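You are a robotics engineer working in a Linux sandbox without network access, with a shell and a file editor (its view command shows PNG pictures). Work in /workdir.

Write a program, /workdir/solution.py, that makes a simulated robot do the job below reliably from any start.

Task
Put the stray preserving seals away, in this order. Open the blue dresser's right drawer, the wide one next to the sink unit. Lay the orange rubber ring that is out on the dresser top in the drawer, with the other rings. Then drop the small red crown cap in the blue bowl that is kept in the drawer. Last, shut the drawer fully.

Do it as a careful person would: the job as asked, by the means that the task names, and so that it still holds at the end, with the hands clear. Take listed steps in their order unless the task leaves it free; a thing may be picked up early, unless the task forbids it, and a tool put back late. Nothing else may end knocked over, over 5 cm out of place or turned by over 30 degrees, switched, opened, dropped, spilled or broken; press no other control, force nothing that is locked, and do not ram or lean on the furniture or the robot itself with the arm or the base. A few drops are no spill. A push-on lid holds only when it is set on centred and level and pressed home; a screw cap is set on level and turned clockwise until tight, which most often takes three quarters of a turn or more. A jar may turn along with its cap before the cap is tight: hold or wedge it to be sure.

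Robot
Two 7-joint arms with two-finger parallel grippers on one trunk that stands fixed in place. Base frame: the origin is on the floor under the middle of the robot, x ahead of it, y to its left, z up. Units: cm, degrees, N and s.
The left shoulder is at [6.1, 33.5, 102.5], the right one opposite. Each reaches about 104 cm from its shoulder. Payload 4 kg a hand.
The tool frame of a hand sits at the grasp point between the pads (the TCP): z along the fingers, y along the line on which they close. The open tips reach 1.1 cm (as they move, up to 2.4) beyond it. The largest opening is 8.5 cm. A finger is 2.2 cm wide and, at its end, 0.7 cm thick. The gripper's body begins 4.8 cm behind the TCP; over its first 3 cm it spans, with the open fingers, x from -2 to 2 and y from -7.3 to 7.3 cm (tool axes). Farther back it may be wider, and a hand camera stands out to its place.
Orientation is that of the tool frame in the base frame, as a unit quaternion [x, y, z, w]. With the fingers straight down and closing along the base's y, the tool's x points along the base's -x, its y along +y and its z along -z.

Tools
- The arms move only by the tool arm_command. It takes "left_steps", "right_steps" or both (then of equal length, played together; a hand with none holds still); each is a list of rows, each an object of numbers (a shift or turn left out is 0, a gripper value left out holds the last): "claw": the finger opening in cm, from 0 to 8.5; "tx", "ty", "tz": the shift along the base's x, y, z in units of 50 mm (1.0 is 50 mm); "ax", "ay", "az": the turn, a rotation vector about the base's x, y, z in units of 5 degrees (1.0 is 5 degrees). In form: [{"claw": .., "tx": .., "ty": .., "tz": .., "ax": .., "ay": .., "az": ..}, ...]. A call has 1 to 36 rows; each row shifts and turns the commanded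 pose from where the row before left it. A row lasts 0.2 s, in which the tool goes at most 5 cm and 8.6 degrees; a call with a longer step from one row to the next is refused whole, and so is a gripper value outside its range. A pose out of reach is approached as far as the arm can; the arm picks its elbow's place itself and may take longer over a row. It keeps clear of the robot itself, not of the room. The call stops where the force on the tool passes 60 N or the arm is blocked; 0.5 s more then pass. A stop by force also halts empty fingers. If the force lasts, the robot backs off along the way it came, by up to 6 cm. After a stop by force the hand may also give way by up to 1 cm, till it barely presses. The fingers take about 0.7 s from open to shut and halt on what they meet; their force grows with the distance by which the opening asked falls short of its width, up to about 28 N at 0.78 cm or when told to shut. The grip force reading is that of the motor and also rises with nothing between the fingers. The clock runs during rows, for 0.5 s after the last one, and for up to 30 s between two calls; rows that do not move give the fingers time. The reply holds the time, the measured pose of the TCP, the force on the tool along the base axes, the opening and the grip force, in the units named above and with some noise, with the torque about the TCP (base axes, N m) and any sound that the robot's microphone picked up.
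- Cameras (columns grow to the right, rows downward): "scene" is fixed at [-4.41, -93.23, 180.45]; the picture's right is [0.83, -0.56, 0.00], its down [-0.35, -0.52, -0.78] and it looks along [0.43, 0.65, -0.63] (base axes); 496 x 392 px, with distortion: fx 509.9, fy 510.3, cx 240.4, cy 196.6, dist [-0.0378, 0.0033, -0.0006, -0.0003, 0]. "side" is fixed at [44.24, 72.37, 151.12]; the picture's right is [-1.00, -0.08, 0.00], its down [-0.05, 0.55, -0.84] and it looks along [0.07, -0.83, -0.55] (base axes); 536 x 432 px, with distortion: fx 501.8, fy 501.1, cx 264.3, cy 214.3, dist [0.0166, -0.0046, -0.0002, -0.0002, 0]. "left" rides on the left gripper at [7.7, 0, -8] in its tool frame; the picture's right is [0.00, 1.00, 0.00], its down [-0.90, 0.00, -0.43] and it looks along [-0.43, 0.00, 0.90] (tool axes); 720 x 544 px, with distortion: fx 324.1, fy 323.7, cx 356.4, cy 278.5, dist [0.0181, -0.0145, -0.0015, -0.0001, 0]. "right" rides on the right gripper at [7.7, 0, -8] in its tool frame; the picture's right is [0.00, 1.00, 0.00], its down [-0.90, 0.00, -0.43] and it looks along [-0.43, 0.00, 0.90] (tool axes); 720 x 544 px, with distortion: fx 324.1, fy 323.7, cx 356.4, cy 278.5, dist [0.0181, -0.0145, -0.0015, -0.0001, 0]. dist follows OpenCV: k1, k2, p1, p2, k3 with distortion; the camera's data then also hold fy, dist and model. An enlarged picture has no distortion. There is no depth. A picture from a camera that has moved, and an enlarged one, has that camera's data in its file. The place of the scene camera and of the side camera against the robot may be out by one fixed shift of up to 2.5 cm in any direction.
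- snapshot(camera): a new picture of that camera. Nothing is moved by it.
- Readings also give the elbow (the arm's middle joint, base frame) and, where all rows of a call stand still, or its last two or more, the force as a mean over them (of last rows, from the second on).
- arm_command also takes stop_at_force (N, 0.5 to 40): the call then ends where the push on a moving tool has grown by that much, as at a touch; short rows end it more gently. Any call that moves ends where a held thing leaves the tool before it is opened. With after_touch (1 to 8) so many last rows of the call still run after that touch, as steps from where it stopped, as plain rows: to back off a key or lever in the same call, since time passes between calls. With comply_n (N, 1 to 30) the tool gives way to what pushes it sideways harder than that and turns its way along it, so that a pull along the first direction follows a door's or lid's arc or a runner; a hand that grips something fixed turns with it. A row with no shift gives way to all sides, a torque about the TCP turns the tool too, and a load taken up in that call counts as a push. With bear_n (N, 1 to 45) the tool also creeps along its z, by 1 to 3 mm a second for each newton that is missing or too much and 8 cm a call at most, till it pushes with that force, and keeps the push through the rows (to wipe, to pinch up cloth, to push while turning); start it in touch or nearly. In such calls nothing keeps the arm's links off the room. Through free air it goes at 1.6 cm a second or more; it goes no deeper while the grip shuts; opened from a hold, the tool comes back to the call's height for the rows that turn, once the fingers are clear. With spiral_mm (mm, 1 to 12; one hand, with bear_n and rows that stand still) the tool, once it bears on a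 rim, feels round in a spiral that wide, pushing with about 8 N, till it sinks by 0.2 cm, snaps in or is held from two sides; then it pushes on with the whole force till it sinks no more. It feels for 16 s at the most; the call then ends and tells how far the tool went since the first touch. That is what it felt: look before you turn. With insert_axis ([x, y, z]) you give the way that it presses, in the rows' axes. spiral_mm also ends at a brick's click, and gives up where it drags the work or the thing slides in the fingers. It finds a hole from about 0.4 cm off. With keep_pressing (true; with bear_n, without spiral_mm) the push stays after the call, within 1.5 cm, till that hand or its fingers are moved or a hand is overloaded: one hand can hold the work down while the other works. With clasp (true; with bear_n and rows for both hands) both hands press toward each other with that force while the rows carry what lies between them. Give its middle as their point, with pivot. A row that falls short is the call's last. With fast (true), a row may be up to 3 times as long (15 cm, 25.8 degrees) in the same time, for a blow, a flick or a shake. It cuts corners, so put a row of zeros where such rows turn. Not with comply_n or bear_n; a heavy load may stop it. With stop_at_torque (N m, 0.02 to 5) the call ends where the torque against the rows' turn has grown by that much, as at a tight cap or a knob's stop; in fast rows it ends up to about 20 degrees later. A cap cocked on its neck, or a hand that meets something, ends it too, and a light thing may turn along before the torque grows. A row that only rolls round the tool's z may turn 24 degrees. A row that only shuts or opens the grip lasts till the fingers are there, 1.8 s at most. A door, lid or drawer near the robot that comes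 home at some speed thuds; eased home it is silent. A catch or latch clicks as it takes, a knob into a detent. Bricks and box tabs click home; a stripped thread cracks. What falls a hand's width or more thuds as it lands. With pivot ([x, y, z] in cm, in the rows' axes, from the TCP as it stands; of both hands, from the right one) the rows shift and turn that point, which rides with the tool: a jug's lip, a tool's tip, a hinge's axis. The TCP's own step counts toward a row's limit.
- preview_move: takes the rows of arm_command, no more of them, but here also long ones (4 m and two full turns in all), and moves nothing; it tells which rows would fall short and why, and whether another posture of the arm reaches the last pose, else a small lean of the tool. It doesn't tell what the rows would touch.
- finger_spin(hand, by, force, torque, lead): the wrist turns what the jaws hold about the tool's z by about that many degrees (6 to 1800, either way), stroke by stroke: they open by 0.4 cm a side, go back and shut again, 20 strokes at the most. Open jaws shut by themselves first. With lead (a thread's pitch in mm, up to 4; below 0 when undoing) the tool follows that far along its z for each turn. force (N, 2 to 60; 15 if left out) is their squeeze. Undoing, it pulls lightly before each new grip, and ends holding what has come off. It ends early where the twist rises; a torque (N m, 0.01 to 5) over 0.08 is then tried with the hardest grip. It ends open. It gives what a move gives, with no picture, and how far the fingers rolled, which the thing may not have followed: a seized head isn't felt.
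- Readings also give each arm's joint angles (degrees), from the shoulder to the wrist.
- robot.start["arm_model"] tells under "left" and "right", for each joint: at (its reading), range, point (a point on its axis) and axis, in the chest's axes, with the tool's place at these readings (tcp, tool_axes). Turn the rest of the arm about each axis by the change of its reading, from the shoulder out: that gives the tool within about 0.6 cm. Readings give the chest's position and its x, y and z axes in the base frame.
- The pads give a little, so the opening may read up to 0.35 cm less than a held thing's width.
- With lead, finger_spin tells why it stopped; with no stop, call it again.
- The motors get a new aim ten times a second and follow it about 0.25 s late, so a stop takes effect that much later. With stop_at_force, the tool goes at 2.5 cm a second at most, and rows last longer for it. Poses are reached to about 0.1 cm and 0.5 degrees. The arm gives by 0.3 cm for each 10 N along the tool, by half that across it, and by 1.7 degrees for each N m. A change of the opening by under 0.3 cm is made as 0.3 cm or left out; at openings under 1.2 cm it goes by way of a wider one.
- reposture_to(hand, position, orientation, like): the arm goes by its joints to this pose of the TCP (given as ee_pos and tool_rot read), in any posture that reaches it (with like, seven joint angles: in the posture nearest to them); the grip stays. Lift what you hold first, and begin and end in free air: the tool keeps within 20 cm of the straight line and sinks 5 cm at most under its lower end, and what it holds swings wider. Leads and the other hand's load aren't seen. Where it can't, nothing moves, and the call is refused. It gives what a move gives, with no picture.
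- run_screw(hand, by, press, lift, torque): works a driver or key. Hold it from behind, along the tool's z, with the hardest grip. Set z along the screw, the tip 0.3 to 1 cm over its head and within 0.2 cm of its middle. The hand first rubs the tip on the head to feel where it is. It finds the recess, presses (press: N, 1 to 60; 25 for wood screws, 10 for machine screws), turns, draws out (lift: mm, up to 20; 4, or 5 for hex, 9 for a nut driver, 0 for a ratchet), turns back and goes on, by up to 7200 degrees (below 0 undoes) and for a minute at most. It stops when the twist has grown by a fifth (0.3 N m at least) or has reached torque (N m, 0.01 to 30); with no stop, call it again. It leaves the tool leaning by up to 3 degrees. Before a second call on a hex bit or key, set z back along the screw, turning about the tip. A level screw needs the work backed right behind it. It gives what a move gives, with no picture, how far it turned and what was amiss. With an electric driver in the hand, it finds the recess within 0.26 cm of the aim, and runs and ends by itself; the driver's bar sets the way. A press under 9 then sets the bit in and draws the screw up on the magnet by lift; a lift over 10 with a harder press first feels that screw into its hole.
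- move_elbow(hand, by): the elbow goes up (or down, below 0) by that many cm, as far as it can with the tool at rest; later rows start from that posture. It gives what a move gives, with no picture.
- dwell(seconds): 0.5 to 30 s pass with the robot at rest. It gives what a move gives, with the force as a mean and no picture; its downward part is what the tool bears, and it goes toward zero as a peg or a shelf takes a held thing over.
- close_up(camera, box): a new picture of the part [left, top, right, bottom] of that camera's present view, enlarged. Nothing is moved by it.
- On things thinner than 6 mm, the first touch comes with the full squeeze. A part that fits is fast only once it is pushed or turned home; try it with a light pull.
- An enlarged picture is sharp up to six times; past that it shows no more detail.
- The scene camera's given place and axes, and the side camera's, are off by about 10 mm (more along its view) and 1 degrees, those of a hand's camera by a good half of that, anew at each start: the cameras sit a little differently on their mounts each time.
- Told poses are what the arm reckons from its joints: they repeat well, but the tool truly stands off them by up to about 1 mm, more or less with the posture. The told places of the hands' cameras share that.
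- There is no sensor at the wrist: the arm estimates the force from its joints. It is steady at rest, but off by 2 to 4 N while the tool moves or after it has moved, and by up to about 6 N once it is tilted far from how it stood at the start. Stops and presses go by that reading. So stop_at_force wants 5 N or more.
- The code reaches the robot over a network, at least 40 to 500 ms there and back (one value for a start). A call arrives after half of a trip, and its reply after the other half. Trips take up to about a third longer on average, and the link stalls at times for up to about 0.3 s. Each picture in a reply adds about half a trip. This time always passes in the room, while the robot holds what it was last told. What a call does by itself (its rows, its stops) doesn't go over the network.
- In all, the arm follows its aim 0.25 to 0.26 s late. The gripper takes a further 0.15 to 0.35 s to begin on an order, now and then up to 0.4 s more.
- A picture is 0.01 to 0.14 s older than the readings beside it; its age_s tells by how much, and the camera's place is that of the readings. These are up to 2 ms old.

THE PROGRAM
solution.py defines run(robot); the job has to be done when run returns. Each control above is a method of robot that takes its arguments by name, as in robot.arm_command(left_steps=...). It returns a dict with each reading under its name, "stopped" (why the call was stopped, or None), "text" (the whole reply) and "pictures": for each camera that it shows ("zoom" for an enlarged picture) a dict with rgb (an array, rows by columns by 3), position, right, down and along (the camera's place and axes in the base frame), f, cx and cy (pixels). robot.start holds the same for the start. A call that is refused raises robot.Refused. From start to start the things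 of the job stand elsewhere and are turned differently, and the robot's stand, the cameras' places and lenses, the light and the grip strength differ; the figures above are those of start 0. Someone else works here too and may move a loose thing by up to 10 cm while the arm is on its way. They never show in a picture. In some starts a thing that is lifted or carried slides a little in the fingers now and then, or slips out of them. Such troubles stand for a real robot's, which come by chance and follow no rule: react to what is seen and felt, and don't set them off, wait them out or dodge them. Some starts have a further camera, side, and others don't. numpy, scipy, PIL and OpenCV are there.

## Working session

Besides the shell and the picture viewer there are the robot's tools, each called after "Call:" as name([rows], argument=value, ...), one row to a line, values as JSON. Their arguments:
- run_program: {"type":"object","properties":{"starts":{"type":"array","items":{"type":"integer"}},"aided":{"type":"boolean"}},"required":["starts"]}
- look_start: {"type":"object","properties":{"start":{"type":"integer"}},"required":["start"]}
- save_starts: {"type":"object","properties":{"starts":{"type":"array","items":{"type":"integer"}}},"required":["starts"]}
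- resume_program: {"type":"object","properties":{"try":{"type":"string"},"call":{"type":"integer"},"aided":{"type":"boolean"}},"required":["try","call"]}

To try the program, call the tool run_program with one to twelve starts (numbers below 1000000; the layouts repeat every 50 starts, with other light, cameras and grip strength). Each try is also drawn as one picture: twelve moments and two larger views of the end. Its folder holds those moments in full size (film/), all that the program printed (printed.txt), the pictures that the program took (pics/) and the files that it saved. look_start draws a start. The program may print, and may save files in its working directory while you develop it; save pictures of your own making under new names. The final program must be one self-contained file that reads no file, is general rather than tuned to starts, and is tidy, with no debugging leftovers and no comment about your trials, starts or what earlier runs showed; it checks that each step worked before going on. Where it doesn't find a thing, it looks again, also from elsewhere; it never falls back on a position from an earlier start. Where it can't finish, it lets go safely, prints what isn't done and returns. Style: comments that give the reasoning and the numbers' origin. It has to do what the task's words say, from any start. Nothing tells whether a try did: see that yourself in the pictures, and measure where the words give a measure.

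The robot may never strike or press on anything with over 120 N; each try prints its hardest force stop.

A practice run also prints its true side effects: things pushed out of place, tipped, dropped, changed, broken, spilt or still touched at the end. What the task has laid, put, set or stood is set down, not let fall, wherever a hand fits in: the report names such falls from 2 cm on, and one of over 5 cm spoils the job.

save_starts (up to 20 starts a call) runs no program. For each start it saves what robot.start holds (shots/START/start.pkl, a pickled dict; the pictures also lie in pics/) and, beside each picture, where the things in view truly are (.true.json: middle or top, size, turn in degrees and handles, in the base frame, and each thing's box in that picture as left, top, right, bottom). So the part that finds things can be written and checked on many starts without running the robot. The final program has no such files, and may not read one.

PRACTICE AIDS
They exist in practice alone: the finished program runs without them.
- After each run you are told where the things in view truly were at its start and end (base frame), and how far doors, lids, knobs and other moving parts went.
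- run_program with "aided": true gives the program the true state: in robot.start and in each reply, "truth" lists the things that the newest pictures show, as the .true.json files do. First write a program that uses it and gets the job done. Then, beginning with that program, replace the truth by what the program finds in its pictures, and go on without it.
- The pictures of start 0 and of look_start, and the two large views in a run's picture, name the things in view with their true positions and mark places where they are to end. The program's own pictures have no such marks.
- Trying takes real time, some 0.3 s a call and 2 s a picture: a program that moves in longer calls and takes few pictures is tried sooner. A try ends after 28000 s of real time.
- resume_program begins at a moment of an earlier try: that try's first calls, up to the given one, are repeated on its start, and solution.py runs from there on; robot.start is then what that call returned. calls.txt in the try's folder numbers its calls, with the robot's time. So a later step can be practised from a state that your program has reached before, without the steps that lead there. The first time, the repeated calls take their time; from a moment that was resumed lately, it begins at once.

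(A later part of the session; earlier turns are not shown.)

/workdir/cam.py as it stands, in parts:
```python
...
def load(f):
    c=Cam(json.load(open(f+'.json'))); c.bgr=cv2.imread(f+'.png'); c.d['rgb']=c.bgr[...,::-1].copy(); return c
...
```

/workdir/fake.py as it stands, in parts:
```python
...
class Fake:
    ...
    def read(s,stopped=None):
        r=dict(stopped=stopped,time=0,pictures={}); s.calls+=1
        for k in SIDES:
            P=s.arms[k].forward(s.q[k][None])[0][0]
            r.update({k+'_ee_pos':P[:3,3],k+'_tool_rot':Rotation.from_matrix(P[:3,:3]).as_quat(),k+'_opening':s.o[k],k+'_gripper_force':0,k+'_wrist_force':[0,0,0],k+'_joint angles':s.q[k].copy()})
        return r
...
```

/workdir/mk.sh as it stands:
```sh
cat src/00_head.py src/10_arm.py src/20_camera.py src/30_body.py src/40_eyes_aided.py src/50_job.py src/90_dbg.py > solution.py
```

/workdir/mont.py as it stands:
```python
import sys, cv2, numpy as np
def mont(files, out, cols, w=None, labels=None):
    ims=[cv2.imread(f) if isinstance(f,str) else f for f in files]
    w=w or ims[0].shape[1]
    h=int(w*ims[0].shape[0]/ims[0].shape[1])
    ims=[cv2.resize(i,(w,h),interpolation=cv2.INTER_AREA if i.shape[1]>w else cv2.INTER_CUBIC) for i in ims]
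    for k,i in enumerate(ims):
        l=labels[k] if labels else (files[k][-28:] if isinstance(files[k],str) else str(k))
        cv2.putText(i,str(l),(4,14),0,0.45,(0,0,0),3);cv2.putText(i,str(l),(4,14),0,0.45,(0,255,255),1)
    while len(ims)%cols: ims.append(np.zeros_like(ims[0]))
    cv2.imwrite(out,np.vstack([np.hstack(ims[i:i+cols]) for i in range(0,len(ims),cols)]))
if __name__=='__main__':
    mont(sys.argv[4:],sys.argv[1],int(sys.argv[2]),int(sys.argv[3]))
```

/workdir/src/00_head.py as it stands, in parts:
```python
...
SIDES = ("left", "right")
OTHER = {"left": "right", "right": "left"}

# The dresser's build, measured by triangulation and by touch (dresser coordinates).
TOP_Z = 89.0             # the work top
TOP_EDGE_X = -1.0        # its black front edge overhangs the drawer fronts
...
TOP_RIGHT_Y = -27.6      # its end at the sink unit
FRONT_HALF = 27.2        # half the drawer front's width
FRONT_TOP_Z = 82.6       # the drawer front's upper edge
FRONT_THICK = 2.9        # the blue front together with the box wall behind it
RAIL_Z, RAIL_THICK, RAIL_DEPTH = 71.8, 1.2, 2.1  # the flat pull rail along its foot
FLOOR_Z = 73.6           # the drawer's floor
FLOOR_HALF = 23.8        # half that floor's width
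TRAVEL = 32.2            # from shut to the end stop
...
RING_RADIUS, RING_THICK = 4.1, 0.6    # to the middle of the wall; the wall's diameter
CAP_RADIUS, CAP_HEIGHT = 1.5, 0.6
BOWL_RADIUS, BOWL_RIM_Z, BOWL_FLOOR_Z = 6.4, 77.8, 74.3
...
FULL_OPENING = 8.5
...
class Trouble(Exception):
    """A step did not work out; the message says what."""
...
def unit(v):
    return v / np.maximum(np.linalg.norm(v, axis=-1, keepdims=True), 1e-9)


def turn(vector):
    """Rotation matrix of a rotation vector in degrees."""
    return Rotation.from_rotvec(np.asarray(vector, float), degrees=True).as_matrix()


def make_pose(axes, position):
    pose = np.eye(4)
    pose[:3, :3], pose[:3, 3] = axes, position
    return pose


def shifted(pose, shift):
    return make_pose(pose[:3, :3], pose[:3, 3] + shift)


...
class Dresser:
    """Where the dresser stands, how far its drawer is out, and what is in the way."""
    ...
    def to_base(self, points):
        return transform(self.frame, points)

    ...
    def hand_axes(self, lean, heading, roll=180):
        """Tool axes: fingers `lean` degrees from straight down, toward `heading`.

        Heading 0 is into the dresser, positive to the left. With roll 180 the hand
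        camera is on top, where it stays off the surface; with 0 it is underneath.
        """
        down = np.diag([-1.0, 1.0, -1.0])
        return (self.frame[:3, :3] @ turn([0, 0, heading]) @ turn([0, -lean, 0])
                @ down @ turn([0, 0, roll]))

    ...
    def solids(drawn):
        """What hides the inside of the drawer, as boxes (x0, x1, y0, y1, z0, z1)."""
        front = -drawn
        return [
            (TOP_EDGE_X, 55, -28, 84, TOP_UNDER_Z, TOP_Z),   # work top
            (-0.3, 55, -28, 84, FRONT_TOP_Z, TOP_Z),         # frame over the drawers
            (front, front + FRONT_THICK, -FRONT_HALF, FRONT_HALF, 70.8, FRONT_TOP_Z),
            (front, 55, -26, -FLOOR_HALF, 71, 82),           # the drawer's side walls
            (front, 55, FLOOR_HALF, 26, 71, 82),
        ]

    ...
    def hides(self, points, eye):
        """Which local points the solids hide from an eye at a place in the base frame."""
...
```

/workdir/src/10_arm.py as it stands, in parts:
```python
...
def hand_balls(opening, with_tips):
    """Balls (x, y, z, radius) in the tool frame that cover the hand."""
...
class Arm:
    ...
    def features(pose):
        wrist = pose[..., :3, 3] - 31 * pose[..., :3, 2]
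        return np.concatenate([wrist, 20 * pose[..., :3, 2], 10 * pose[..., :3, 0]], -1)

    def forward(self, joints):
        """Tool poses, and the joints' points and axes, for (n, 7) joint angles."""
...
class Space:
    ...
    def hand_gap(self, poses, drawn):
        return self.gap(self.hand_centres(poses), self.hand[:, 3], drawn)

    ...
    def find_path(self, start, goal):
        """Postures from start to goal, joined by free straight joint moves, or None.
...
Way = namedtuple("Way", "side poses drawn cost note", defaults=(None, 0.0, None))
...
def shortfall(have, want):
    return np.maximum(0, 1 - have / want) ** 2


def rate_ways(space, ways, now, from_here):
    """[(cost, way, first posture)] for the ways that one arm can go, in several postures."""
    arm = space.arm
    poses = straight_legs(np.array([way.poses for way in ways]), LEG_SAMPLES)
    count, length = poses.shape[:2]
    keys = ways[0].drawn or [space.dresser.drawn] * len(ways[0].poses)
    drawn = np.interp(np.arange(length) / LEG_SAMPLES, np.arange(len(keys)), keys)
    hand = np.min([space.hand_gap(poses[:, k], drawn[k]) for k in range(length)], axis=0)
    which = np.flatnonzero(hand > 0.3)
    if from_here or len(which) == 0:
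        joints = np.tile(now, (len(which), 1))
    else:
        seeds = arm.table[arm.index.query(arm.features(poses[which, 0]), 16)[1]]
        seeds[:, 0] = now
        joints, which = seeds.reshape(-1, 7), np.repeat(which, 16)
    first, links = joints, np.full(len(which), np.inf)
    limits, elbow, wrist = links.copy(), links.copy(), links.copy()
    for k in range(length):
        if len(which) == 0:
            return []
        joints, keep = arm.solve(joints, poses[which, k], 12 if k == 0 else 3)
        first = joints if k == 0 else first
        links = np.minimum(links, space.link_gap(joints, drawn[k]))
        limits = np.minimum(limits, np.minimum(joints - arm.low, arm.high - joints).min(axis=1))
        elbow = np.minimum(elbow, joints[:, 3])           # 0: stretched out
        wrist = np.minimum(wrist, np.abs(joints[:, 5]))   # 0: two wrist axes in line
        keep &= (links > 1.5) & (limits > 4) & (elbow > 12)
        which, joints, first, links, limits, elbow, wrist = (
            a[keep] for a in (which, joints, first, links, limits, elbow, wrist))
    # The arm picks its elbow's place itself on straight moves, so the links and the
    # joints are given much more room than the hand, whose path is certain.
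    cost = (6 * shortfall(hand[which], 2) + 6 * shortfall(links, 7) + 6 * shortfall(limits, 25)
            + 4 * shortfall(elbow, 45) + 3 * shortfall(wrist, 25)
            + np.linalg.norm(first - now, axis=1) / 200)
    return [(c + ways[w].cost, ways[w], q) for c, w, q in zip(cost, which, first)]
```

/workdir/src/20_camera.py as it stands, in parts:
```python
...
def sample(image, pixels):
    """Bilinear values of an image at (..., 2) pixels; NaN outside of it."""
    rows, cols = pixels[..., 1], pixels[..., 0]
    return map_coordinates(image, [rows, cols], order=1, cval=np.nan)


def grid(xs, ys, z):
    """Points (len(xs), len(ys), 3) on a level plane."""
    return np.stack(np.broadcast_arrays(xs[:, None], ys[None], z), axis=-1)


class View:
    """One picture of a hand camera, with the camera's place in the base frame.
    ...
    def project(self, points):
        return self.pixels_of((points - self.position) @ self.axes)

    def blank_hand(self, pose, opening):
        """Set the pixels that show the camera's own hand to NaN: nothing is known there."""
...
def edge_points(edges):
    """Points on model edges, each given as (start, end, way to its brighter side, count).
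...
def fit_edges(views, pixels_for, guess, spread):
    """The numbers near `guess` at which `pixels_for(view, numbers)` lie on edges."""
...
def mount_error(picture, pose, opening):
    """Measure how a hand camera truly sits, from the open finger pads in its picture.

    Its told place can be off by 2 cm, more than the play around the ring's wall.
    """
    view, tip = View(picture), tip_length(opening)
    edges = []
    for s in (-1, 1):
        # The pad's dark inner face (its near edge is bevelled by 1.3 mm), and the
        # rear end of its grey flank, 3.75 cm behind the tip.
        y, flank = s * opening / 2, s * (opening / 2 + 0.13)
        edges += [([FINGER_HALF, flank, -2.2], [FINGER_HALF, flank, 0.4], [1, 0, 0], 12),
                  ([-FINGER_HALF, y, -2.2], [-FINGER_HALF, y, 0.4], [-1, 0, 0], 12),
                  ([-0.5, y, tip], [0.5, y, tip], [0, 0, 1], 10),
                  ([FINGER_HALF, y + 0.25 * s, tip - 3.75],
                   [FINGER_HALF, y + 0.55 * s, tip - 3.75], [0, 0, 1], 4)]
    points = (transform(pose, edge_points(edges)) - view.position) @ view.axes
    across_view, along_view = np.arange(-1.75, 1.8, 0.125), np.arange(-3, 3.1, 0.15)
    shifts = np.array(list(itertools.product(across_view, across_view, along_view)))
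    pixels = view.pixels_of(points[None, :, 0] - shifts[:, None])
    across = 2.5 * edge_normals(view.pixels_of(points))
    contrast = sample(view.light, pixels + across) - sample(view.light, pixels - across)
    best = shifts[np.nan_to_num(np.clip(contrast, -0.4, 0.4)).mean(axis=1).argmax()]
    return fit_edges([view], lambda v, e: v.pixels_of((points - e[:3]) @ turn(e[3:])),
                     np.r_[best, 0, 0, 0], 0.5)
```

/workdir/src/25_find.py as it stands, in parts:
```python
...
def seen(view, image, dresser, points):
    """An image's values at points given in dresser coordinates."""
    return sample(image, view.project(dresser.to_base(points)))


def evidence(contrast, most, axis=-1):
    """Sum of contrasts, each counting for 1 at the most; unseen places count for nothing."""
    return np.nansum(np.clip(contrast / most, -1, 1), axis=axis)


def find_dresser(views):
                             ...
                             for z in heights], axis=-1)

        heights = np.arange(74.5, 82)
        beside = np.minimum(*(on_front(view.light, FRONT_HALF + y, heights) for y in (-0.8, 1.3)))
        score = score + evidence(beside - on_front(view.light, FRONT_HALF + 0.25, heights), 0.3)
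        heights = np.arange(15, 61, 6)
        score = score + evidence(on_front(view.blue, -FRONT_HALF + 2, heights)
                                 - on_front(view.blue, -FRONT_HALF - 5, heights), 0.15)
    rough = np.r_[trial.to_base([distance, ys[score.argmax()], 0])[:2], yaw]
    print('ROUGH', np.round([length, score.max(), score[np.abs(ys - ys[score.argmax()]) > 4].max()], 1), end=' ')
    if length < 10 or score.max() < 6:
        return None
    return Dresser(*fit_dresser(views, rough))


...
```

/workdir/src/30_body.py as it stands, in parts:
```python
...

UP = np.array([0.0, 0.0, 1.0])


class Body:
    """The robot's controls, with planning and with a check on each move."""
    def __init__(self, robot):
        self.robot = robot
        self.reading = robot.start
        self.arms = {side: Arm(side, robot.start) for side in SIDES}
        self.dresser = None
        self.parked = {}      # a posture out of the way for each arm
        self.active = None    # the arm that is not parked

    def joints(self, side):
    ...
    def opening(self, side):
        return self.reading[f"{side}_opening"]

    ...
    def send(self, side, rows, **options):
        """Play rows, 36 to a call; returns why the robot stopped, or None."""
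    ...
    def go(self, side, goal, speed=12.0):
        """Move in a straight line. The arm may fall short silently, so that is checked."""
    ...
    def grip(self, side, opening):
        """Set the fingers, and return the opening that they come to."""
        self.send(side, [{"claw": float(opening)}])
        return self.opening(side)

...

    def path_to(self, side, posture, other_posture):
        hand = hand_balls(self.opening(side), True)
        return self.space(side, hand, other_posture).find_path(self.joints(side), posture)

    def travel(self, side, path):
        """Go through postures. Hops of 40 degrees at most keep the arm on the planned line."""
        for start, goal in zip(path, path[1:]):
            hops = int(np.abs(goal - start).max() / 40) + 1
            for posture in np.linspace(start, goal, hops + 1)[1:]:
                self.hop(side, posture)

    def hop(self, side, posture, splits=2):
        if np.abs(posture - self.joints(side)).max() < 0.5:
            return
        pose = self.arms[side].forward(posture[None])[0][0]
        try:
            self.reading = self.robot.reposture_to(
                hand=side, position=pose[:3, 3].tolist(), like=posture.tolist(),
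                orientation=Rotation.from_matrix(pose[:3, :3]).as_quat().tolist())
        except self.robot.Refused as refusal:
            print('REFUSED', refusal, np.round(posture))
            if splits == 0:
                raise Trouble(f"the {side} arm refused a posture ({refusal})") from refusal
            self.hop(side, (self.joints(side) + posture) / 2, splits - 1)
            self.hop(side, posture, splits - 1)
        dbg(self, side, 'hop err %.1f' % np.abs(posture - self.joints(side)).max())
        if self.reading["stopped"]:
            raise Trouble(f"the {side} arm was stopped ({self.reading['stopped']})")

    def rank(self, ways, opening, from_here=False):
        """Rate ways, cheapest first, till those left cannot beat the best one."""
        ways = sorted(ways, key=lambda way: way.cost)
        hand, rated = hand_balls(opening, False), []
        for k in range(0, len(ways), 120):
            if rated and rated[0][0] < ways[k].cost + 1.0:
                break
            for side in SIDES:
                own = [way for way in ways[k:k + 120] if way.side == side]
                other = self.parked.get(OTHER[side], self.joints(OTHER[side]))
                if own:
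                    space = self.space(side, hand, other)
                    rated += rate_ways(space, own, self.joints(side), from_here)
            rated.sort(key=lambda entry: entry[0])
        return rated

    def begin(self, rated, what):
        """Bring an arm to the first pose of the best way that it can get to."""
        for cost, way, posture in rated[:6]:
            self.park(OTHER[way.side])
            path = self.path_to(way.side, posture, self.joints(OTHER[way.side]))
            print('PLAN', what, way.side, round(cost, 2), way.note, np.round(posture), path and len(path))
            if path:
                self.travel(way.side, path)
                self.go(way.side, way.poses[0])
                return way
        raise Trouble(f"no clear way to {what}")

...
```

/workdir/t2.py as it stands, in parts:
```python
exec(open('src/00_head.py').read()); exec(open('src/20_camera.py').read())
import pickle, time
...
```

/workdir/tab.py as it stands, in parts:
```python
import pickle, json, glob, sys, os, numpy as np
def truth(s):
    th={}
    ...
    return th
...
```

```bash
cd /workdir; python - <<'E'
from tab import *
for s in range(14,50):
    th=truth(s); dr=th['dresser right drawer']; a=-np.array(dr['axis']); a/=np.linalg.norm(a); l=np.array([-a[1],a[0],0]); h=np.array(dr['handles'][0])+1.5*a
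    f=lambda p:np.round([(np.array(p)-h)@a,(np.array(p)-h)@l],1).tolist()
    r=f(th['rubber jar ring']['centre']); c=f(th['red crown cap']['centre'])
    b=[t for n,t in th.items() if 'descaler' in n]
    if r[1]>24 or c[1]>22: print(s,'ring',r,'cap',c,'rob',f([0,0,0]),[(f(t['centre']),t.get('size'),t.get('yaw')) for t in b])
E
```

```text
16 ring [27.4, 26.5] cap [19.1, 6.3] rob [-54.5, -0.9] [([20.5, 42.8], None, None), ([20.5, 39.7], [5.2, 9.9, 22.0], 180.0)]
18 ring [3.7, 25.2] cap [22.7, 21.1] rob [-64.5, -0.8] []
19 ring [23.3, 27.0] cap [8.5, 16.7] rob [-69.5, 4.2] []
20 ring [20.9, 27.2] cap [0.3, 6.6] rob [-59.5, 4.1] [([20.5, 42.8], None, None), ([20.5, 39.7], [5.2, 9.9, 22.0], 180.0)]
21 ring [4.1, 34.5] cap [26.8, 21.1] rob [-69.5, 4.2] []
22 ring [14.0, 26.0] cap [18.0, 8.1] rob [-69.5, 4.2] []
24 ring [4.4, 36.0] cap [10.0, 9.3] rob [-64.5, 9.2] []
32 ring [10.2, 30.2] cap [14.1, 12.9] rob [-64.5, -0.8] []
33 ring [7.3, 34.2] cap [5.1, 4.8] rob [-74.5, 9.1] []
40 ring [21.3, 4.3] cap [12.1, 27.1] rob [-69.5, 4.2] []
41 ring [17.5, 24.3] cap [23.5, 5.9] rob [-69.5, 9.1] [([20.5, 39.8], [5.2, 9.9, 22.0], -135.0), ([20.6, 42.9], None, None)]
42 ring [5.4, 1.4] cap [4.4, 26.4] rob [-54.5, -30.9] []
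44 ring [9.3, 28.2] cap [24.6, 9.5] rob [-64.5, 4.2] []
45 ring [7.4, 38.4] cap [23.9, 14.2] rob [-59.5, 4.1] []
47 ring [22.6, 27.3] cap [18.3, 5.9] rob [-64.5, 9.1] []
```

```bash
cd /workdir; python - <<'E'
import re
# ---- head
s=open('src/00_head.py').read()
s=s.replace('''OTHER = {"left": "right", "right": "left"}
''','''OTHER = {"left": "right", "right": "left"}
UP = np.array([0.0, 0.0, 1.0])
FINGERS_DOWN = np.diag([-1.0, 1.0, -1.0])  # tool axes, closing along y
''')
s=s.replace('''FRONT_THICK = 2.9        # the blue front together with the box wall behind it
''','''FRONT_THICK = 1.6
WALL_X, WALL_TOP_Z = 2.7, 80.2   # inner face and upper edge of the box wall behind the front
''')
s=s.replace('''        down = np.diag([-1.0, 1.0, -1.0])
''','').replace("@ down @ turn","@ FINGERS_DOWN @ turn")
s=s.replace('''            (front, 55, -26, -FLOOR_HALF, 71, 82),           # the drawer's side walls
''','''            (front, front + WALL_X, -26, 26, 71, WALL_TOP_Z),
            (front, 55, -26, -FLOOR_HALF, 71, 82),           # the drawer's side walls
''')
open('src/00_head.py','w').write(s)
# ---- arm
s=open('src/10_arm.py').read()
s=s.replace("def rate_ways(space, ways, now, from_here):","def rate_ways(space, ways, now):")
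s=s.replace('''    if from_here or len(which) == 0:
        joints = np.tile(now, (len(which), 1))
    else:
        seeds = arm.table[arm.index.query(arm.features(poses[which, 0]), 16)[1]]
        seeds[:, 0] = now
        joints, which = seeds.reshape(-1, 7), np.repeat(which, 16)
''','''    if len(which) == 0:
        return []
    seeds = arm.table[arm.index.query(arm.features(poses[which, 0]), 16)[1]]
    seeds[:, 0] = now
    joints, which = seeds.reshape(-1, 7), np.repeat(which, 16)
''')
s=s.replace('''    cost = (6 * shortfall(hand[which], 2) + 6 * shortfall(links, 7) + 6 * shortfall(limits, 25)
            + 4 * shortfall(elbow, 45) + 3 * shortfall(wrist, 25)
            + np.linalg.norm(first - now, axis=1) / 200)''','''    # With the second joint at 0, two shoulder axes are in line and a posture is not hit well.
    cost = (6 * shortfall(hand[which], 2) + 6 * shortfall(links, 7) + 6 * shortfall(limits, 25)
            + 4 * shortfall(elbow, 45) + 3 * shortfall(wrist, 25)
            + shortfall(np.abs(first[:, 1]), 15) + np.linalg.norm(first - now, axis=1) / 200)''')
open('src/10_arm.py','w').write(s)
# ---- body
s=open('src/30_body.py').read()
s=s.replace('''UP = np.array([0.0, 0.0, 1.0])


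''','')
s=s.replace('''        self.active = None    # the arm that is not parked
''','')
s=s.replace("def rank(self, ways, opening, from_here=False):","def rank(self, ways, opening):").replace("self.joints(side), from_here)","self.joints(side))")
a=s.index("    def begin(self"); 
s=s[:a]+'''    def begin(self, rated, opening, what):
        """Bring an arm to the first pose of the best way that it can get to."""
        for cost, way, posture in rated[:8]:
            side = way.side
            self.park(OTHER[side])
            path = self.path_to(side, posture, opening)
            print('PLAN', what, way.side, round(cost, 2), way.note, np.round(posture), path and len(path))
            if path:
                self.grip(side, opening)
                self.travel(side, path)
                self.go(side, way.poses[0])
                return way
        raise Trouble(f"no clear way to {what}")

    def choose_parking(self):
        """Find each arm a place beside its shoulder, high and away from the work."""
        for side, sign in zip(SIDES, (1, -1)):
            ways = []
            for ahead, out, spin in itertools.product((2, 10, 18, 26), (50, 56, 62, 68),
                                                      (-90, 0, 90, 180)):
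                pose = make_pose(turn([0, 0, spin]) @ FINGERS_DOWN, [ahead, sign * out, 114])
                ways.append(Way(side, [pose, pose], cost=(abs(out - 62) + abs(ahead - 18)) / 10))
            rated = self.rank(ways, FULL_OPENING)
            if not rated:
                raise Trouble(f"no room to park the {side} arm")
            self.parked[side] = rated[0][2]

    def park(self, side):
        place = self.arms[side].forward(self.parked[side][None])[0][0, :3, 3]
        if np.linalg.norm(self.pose(side)[:3, 3] - place) > 3:
            path = self.path_to(side, self.parked[side], self.opening(side))
            if not path:
                raise Trouble(f"no clear way to park the {side} arm")
            self.travel(side, path)

    def withdraw(self, side):
        """Take a hand out of a tight place, by the straight move that has the most room."""
        pose = self.pose(side)
        space = self.space(side, hand_balls(self.opening(side), True), self.joints(OTHER[side]))
        if space.hand_gap(pose[None], self.dresser.drawn)[0] > 2:
            return

        def room(shift):
            poses = np.array([shifted(pose, share * shift) for share in np.linspace(0.1, 1, 10)])
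            return np.minimum(space.hand_gap(poses, self.dresser.drawn), 3).sum()

        back, out = -pose[:3, 2], -self.dresser.inward
        shifts = 7 * unit(np.array([back, UP, out, back + UP, back + out, UP + out]))
        self.go(side, shifted(pose, max(shifts, key=room)), speed=5)


'''
s=s.replace('''    def path_to(self, side, posture, other_posture):
        hand = hand_balls(self.opening(side), True)
        return self.space(side, hand, other_posture).find_path(self.joints(side), posture)
''','''    def path_to(self, side, posture, opening):
        space = self.space(side, hand_balls(opening, True), self.joints(OTHER[side]))
        return space.find_path(self.joints(side), posture)
''')
s=s.replace('''        self.send(side, [{"claw": float(opening)}])
''','''        if abs(self.opening(side) - opening) > 0.15:
            self.send(side, [{"claw": float(opening)}])
''')
open('src/30_body.py','w').write(s)
# ---- find
s=open('src/25_find.py').read()
a=s.index("    rough = np.r_"); 
s=s[:a]+'''    print('ROUGH', np.round([length, score.max()], 1))
    if length < 10 or score.max() < 10:  # 40 cm of the band, and ten points at the sides
        return None
    edges = edge_points([
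        ([TOP_EDGE_X, -26, TOP_Z], [TOP_EDGE_X, 70, TOP_Z], [1, 0, 0], 49),
        ([0, FRONT_HALF, 74.5], [0, FRONT_HALF, 81.5], [0, -1, 0], 8),
        ([0, FRONT_HALF + 0.5, 74.5], [0, FRONT_HALF + 0.5, 81.5], [0, 1, 0], 8)])
    rough = np.r_[trial.to_base([distance, ys[score.argmax()], 0])[:2], yaw]
    return Dresser(*fit_edges(views, lambda view, place: view.project(Dresser(*place).to_base(edges)),
                              rough, 1.0))


def find_drawn(view, dresser):
    """How far the drawer is out; None if under 6 cm, or if its front is out of sight.

    The upper face of its front is lighter and bluer than all that lies behind it.
    """
    drawn, ys = np.arange(6, TRAVEL + 1, 0.1), np.arange(-22, 23.0)

    def behind(image, x):
        return seen(view, image, dresser, grid(x - drawn, ys, FRONT_TOP_Z))

    both = view.light + view.blue
    step = behind(both, FRONT_THICK - 0.3) - behind(both, FRONT_THICK + 0.3)
    lining = np.max([behind(view.blue, x) for x in (3.3, 4.2, 5.1)], axis=0)
    bluer = behind(view.blue, FRONT_THICK - 0.4) - lining > 0.1
    score = evidence(step * bluer, 0.5)
    print('DRAWN %.1f score %.1f' % (drawn[score > 0.9 * score.max()].mean() if score.max() > 0 else 0, score.max()))
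    return drawn[score > 0.9 * score.max()].mean() if score.max() > 5 else None


def find_bottle(view, dresser):
    """The footprint (x0, x1, y0, y1) of the yellow spray bottle on the top, or None."""
    yellow = ((view.blue < -0.45) & (view.red < 0.25)).astype(np.uint8)
    whole = np.zeros(yellow.shape, np.float32)  # with the label filled in
    for outline in cv2.findContours(yellow, cv2.RETR_EXTERNAL, cv2.CHAIN_APPROX_SIMPLE)[0]:
        cv2.fillConvexPoly(whole, cv2.convexHull(outline), 1)
    cells = grid(np.arange(0, 45, 0.5), np.arange(-28, 70, 0.5), TOP_Z)
    under = cells[np.all([seen(view, whole, dresser, cells + height * UP) > 0.5
                          for height in (1, 5, 9)], axis=0)]
    if len(under) < 40:
        return None
    # The places that it hides pass this test too; it is 6 cm deep.
    near = under[:, 0].min()
    ys = under[under[:, 0] < near + 6, 1]
    return near, near + 6, ys.min(), ys.max()


'''
open('src/25_find.py','w').write(s)
E
cat > src/26_chart.py <<'E'
class Chart:
    """A picture laid flat on a level plane, in which things on that plane keep their shape."""

    CELL = 0.15
    # Against the white of the room, ring and cap measure 0.6 to 1.5 in `red`, and the
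    # glossy bowl 0.3 to 0.8 in `blue`; top and drawer lining stay within 0.1 of zero.
    RED, BLUE = 0.33, 0.22

    def __init__(self, view, dresser, z):
        self.points = grid(np.arange(-40, 48, self.CELL), np.arange(-30, 56, self.CELL), z)
        pixels = view.project(dresser.to_base(self.points))
        pixels[dresser.hides(self.points.astype(np.float32), view.position)] = -1e4
        self.light = sample(view.light, pixels)
        self.known = np.isfinite(self.light)
        self.red = sample(view.red, pixels) > self.RED
        self.blue = sample(view.blue, pixels) > self.BLUE

    def within(self, centre, inner, outer):
        """The cells between two radii around a point."""
        radius = np.linalg.norm(self.points[..., :2] - centre[:2], axis=2)
        return (radius >= inner) & (radius <= outer)

    def share(self, mask, inner, outer):
        """For each cell, how much of the band between two radii around it is in a mask."""
        steps = np.arange(-int(outer / self.CELL), int(outer / self.CELL) + 1) * self.CELL
        radius = np.hypot(*np.meshgrid(steps, steps))
        band = ((radius >= inner) & (radius <= outer)).astype(np.float32)
        return cv2.filter2D(mask.astype(np.float32), -1, band / band.sum(),
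                            borderType=cv2.BORDER_CONSTANT)

    def circles(self, mask, filled, empty, in_sight):
        """Centres, best first, around which a mask fills one band and leaves others empty.

        At least the share `in_sight` of the filled band has to be in the picture.
        """
        def filling(band):
            return self.share(mask, *band) / np.maximum(self.share(self.known, *band), 0.05)

        score = filling(filled) - np.max([filling(band) for band in empty], axis=0)
        score[self.share(self.known, *filled) < in_sight] = 0
        centres = []
        while score.max() > 0.6:
            near = self.within(self.points[np.unravel_index(score.argmax(), score.shape)], 0, 1.5)
            centres.append(self.points[near & (score > score.max() - 0.05)].mean(axis=0))
            score[near] = 0
        return centres

    def things(self):
        """The cells on which something lies: coloured, or dark and under 2.5 cm wide.

        The second finds the steel clips by their dark parts, and passes over shadows.
        """
        light = np.where(self.known, self.light, 0).astype(np.float32)
        dark = cv2.morphologyEx(light, cv2.MORPH_BLACKHAT, np.ones((17, 17), np.uint8)) > 0.3
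        return self.red | self.blue | (dark & self.known)


# A thing to be pinched: how far from its centre the jaws take it, how wide it is there,
# and the opening that leaves them 1.1 to 1.3 cm of play on either side.
Thing = namedtuple("Thing", "name radius width opening")
RING = Thing("the ring", RING_RADIUS, RING_THICK, 3.2)
CAP = Thing("the cap", 0, 2 * CAP_RADIUS, 5.2)
HALF_HEIGHT = 0.3  # of both


def find(thing, view, dresser, z):
    """Centres of the rings or caps that lie on a surface at height z, or are held there."""
    chart = Chart(view, dresser, z + HALF_HEIGHT)
    if thing is RING:
        wall, *beside = ((RING_RADIUS + d - 0.2, RING_RADIUS + d + 0.2) for d in (0, -1.1, 1.1))
        centres = chart.circles(chart.red, wall, beside, 0.35)
    else:
        beside = [(CAP_RADIUS + 0.3, CAP_RADIUS + 1.0)]
        centres = chart.circles(chart.red, (0, CAP_RADIUS), beside, 0.8)
    return [np.r_[centre[:2], z] for centre in centres]


def find_bowl(view, dresser):
    """The middle of the bowl's floor, found from its rim; or None."""
    chart = Chart(view, dresser, BOWL_RIM_Z)
    inside, outside = (BOWL_RADIUS - 1.2, BOWL_RADIUS), (BOWL_RADIUS, BOWL_RADIUS + 1.2)
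    centres = [centre for centre in chart.circles(chart.blue, inside, [outside], 0.4)
               if in_drawer(centre, dresser)]
    return np.r_[centres[0][:2], BOWL_FLOOR_Z] if centres else None


def cap_in_bowl(view, dresser, bowl):
    """Whether red shows through the bowl's mouth; a third of the cap's 7 cm2 will do."""
    chart = Chart(view, dresser, BOWL_RIM_Z)
    return np.sum(chart.red & chart.within(bowl, 0, BOWL_RADIUS - 1)) * chart.CELL ** 2 > 2


def on_top(point):
    return TOP_EDGE_X - 0.5 < point[0] and TOP_RIGHT_Y < point[1]


def in_drawer(point, dresser):
    return FRONT_THICK - dresser.drawn < point[0] and abs(point[1]) < FLOOR_HALF


def gap_between(a, b):
    return np.linalg.norm(np.subtract(a[:2], b[:2]))


def free_spots(chart, taken, dresser, rings):
    """[(centre, cost)]: up to five places on the open floor, close beside the given rings."""
    reach = RING_RADIUS + RING_THICK / 2
    # 1.2 cm from the walls and 1 cm from other things allow for a slide in the fingers.
    xs = np.arange(WALL_X - dresser.drawn + reach + 1.2, TOP_EDGE_X - reach - 1, 0.5)
    side = FLOOR_HALF - reach - 1.2
    spots = grid(xs, np.arange(-side, side, 0.5), FLOOR_Z).reshape(-1, 3)
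    x, y = chart.points[..., 0], chart.points[..., 1]
    floor = (x > WALL_X - dresser.drawn + 1.5) & (np.abs(y) < FLOOR_HALF - 1.5)
    room = cKDTree(chart.points[floor & (taken | ~chart.known)][:, :2]).query(spots[:, :2])[0]
    rated = [(spot, min((gap_between(spot, ring) - 2 * reach for ring in rings), default=0) / 3)
             for spot in spots[room > reach + 1]]
    chosen = []
    for spot, cost in sorted(rated, key=lambda entry: entry[1]):
        if all(gap_between(spot, other) > 3 for other, _ in chosen):
            chosen.append((spot, cost))
    return chosen[:5]


E
sed -i 's/^CAP_RADIUS, CAP_HEIGHT = 1.5, 0.6/CAP_RADIUS = 1.5/' src/00_head.py
cat > t9.py <<'E'
for f in('00_head','20_camera','25_find','26_chart'): exec(open(f'src/{f}.py').read())
import pickle, time, sys, os, glob
from mont import mont
np.set_printoptions(precision=1,suppress=True,linewidth=170)
es=pickle.load(open('es2.pkl','rb')); ims=[]
for n in (1,3,4,5,12,19,20,27,28):
    r=pickle.load(open(f'runs/008_start0/view{n:02d}.pkl','rb'))
    v=View(r['picture'],es[0,r['side']]).blank_hand(r['pose'],r['opening']); D=Dresser(*r['place']); D.drawn={1:0,3:8.42,28:0}.get(n,29.67)
    print(n,find_drawn(v,D),find_bottle(v,D))
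    if n in(4,19,27,20):
        c=Chart(v,D,FLOOR_Z+.3); rings=find(RING,v,D,FLOOR_Z); S=free_spots(c,c.things(),D,rings); print(S, cap_in_bowl(v,D,find_bowl(v,D)))
        im=np.dstack([np.clip(np.nan_to_num(np.exp(c.light)),0,255).astype(np.uint8)]*3); im[c.things()]=(0,0,255)
        for s,_ in S: cv2.circle(im,(int((s[1]+30)/.15),int((s[0]+40)/.15)),int(4.4/.15),(0,255,0))
        ims.append(im[:330,:400][::-1,::-1].copy())
mont(ims,'v/m1.png',4)
E
python t9.py
```

```text
DRAWN 12.8 score 0.0
1 None (np.float64(17.0), np.float64(23.0), np.float64(34.0), np.float64(45.5))
DRAWN 8.5 score 32.6
3 8.499999999999991 None
DRAWN 29.2 score 45.0
4 29.199999999999918 None
[(array([-16.9,  17.8,  73.6]), np.float64(0.356746875077663)), (array([-21.4,  13.3,  73.6]), np.float64(0.3572534093482016)), (array([-18.4,  14.8,  73.6]), np.float64(0.3942725794980995)), (array([-20.4,  17.3,  73.6]), np.float64(1.3009401843107404))] False
DRAWN 21.6 score 2.0
5 None (np.float64(17.0), np.float64(23.0), np.float64(34.0), np.float64(45.0))
DRAWN 21.6 score 2.0
12 None (np.float64(16.5), np.float64(22.5), np.float64(34.0), np.float64(44.5))
DRAWN 29.3 score 45.0
19 29.34999999999992 None
[] False
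DRAWN 10.4 score 2.1
20 None (np.float64(17.5), np.float64(23.5), np.float64(34.5), np.float64(45.0))
[] False
DRAWN 29.3 score 45.0
27 29.34999999999992 None
[(array([-21.4,  -3.7,  73.6]), np.float64(0.4525630685731918))] True
DRAWN 0.0 score 0.0
28 None (np.float64(17.0), np.float64(23.0), np.float64(34.0), np.float64(45.0))
```

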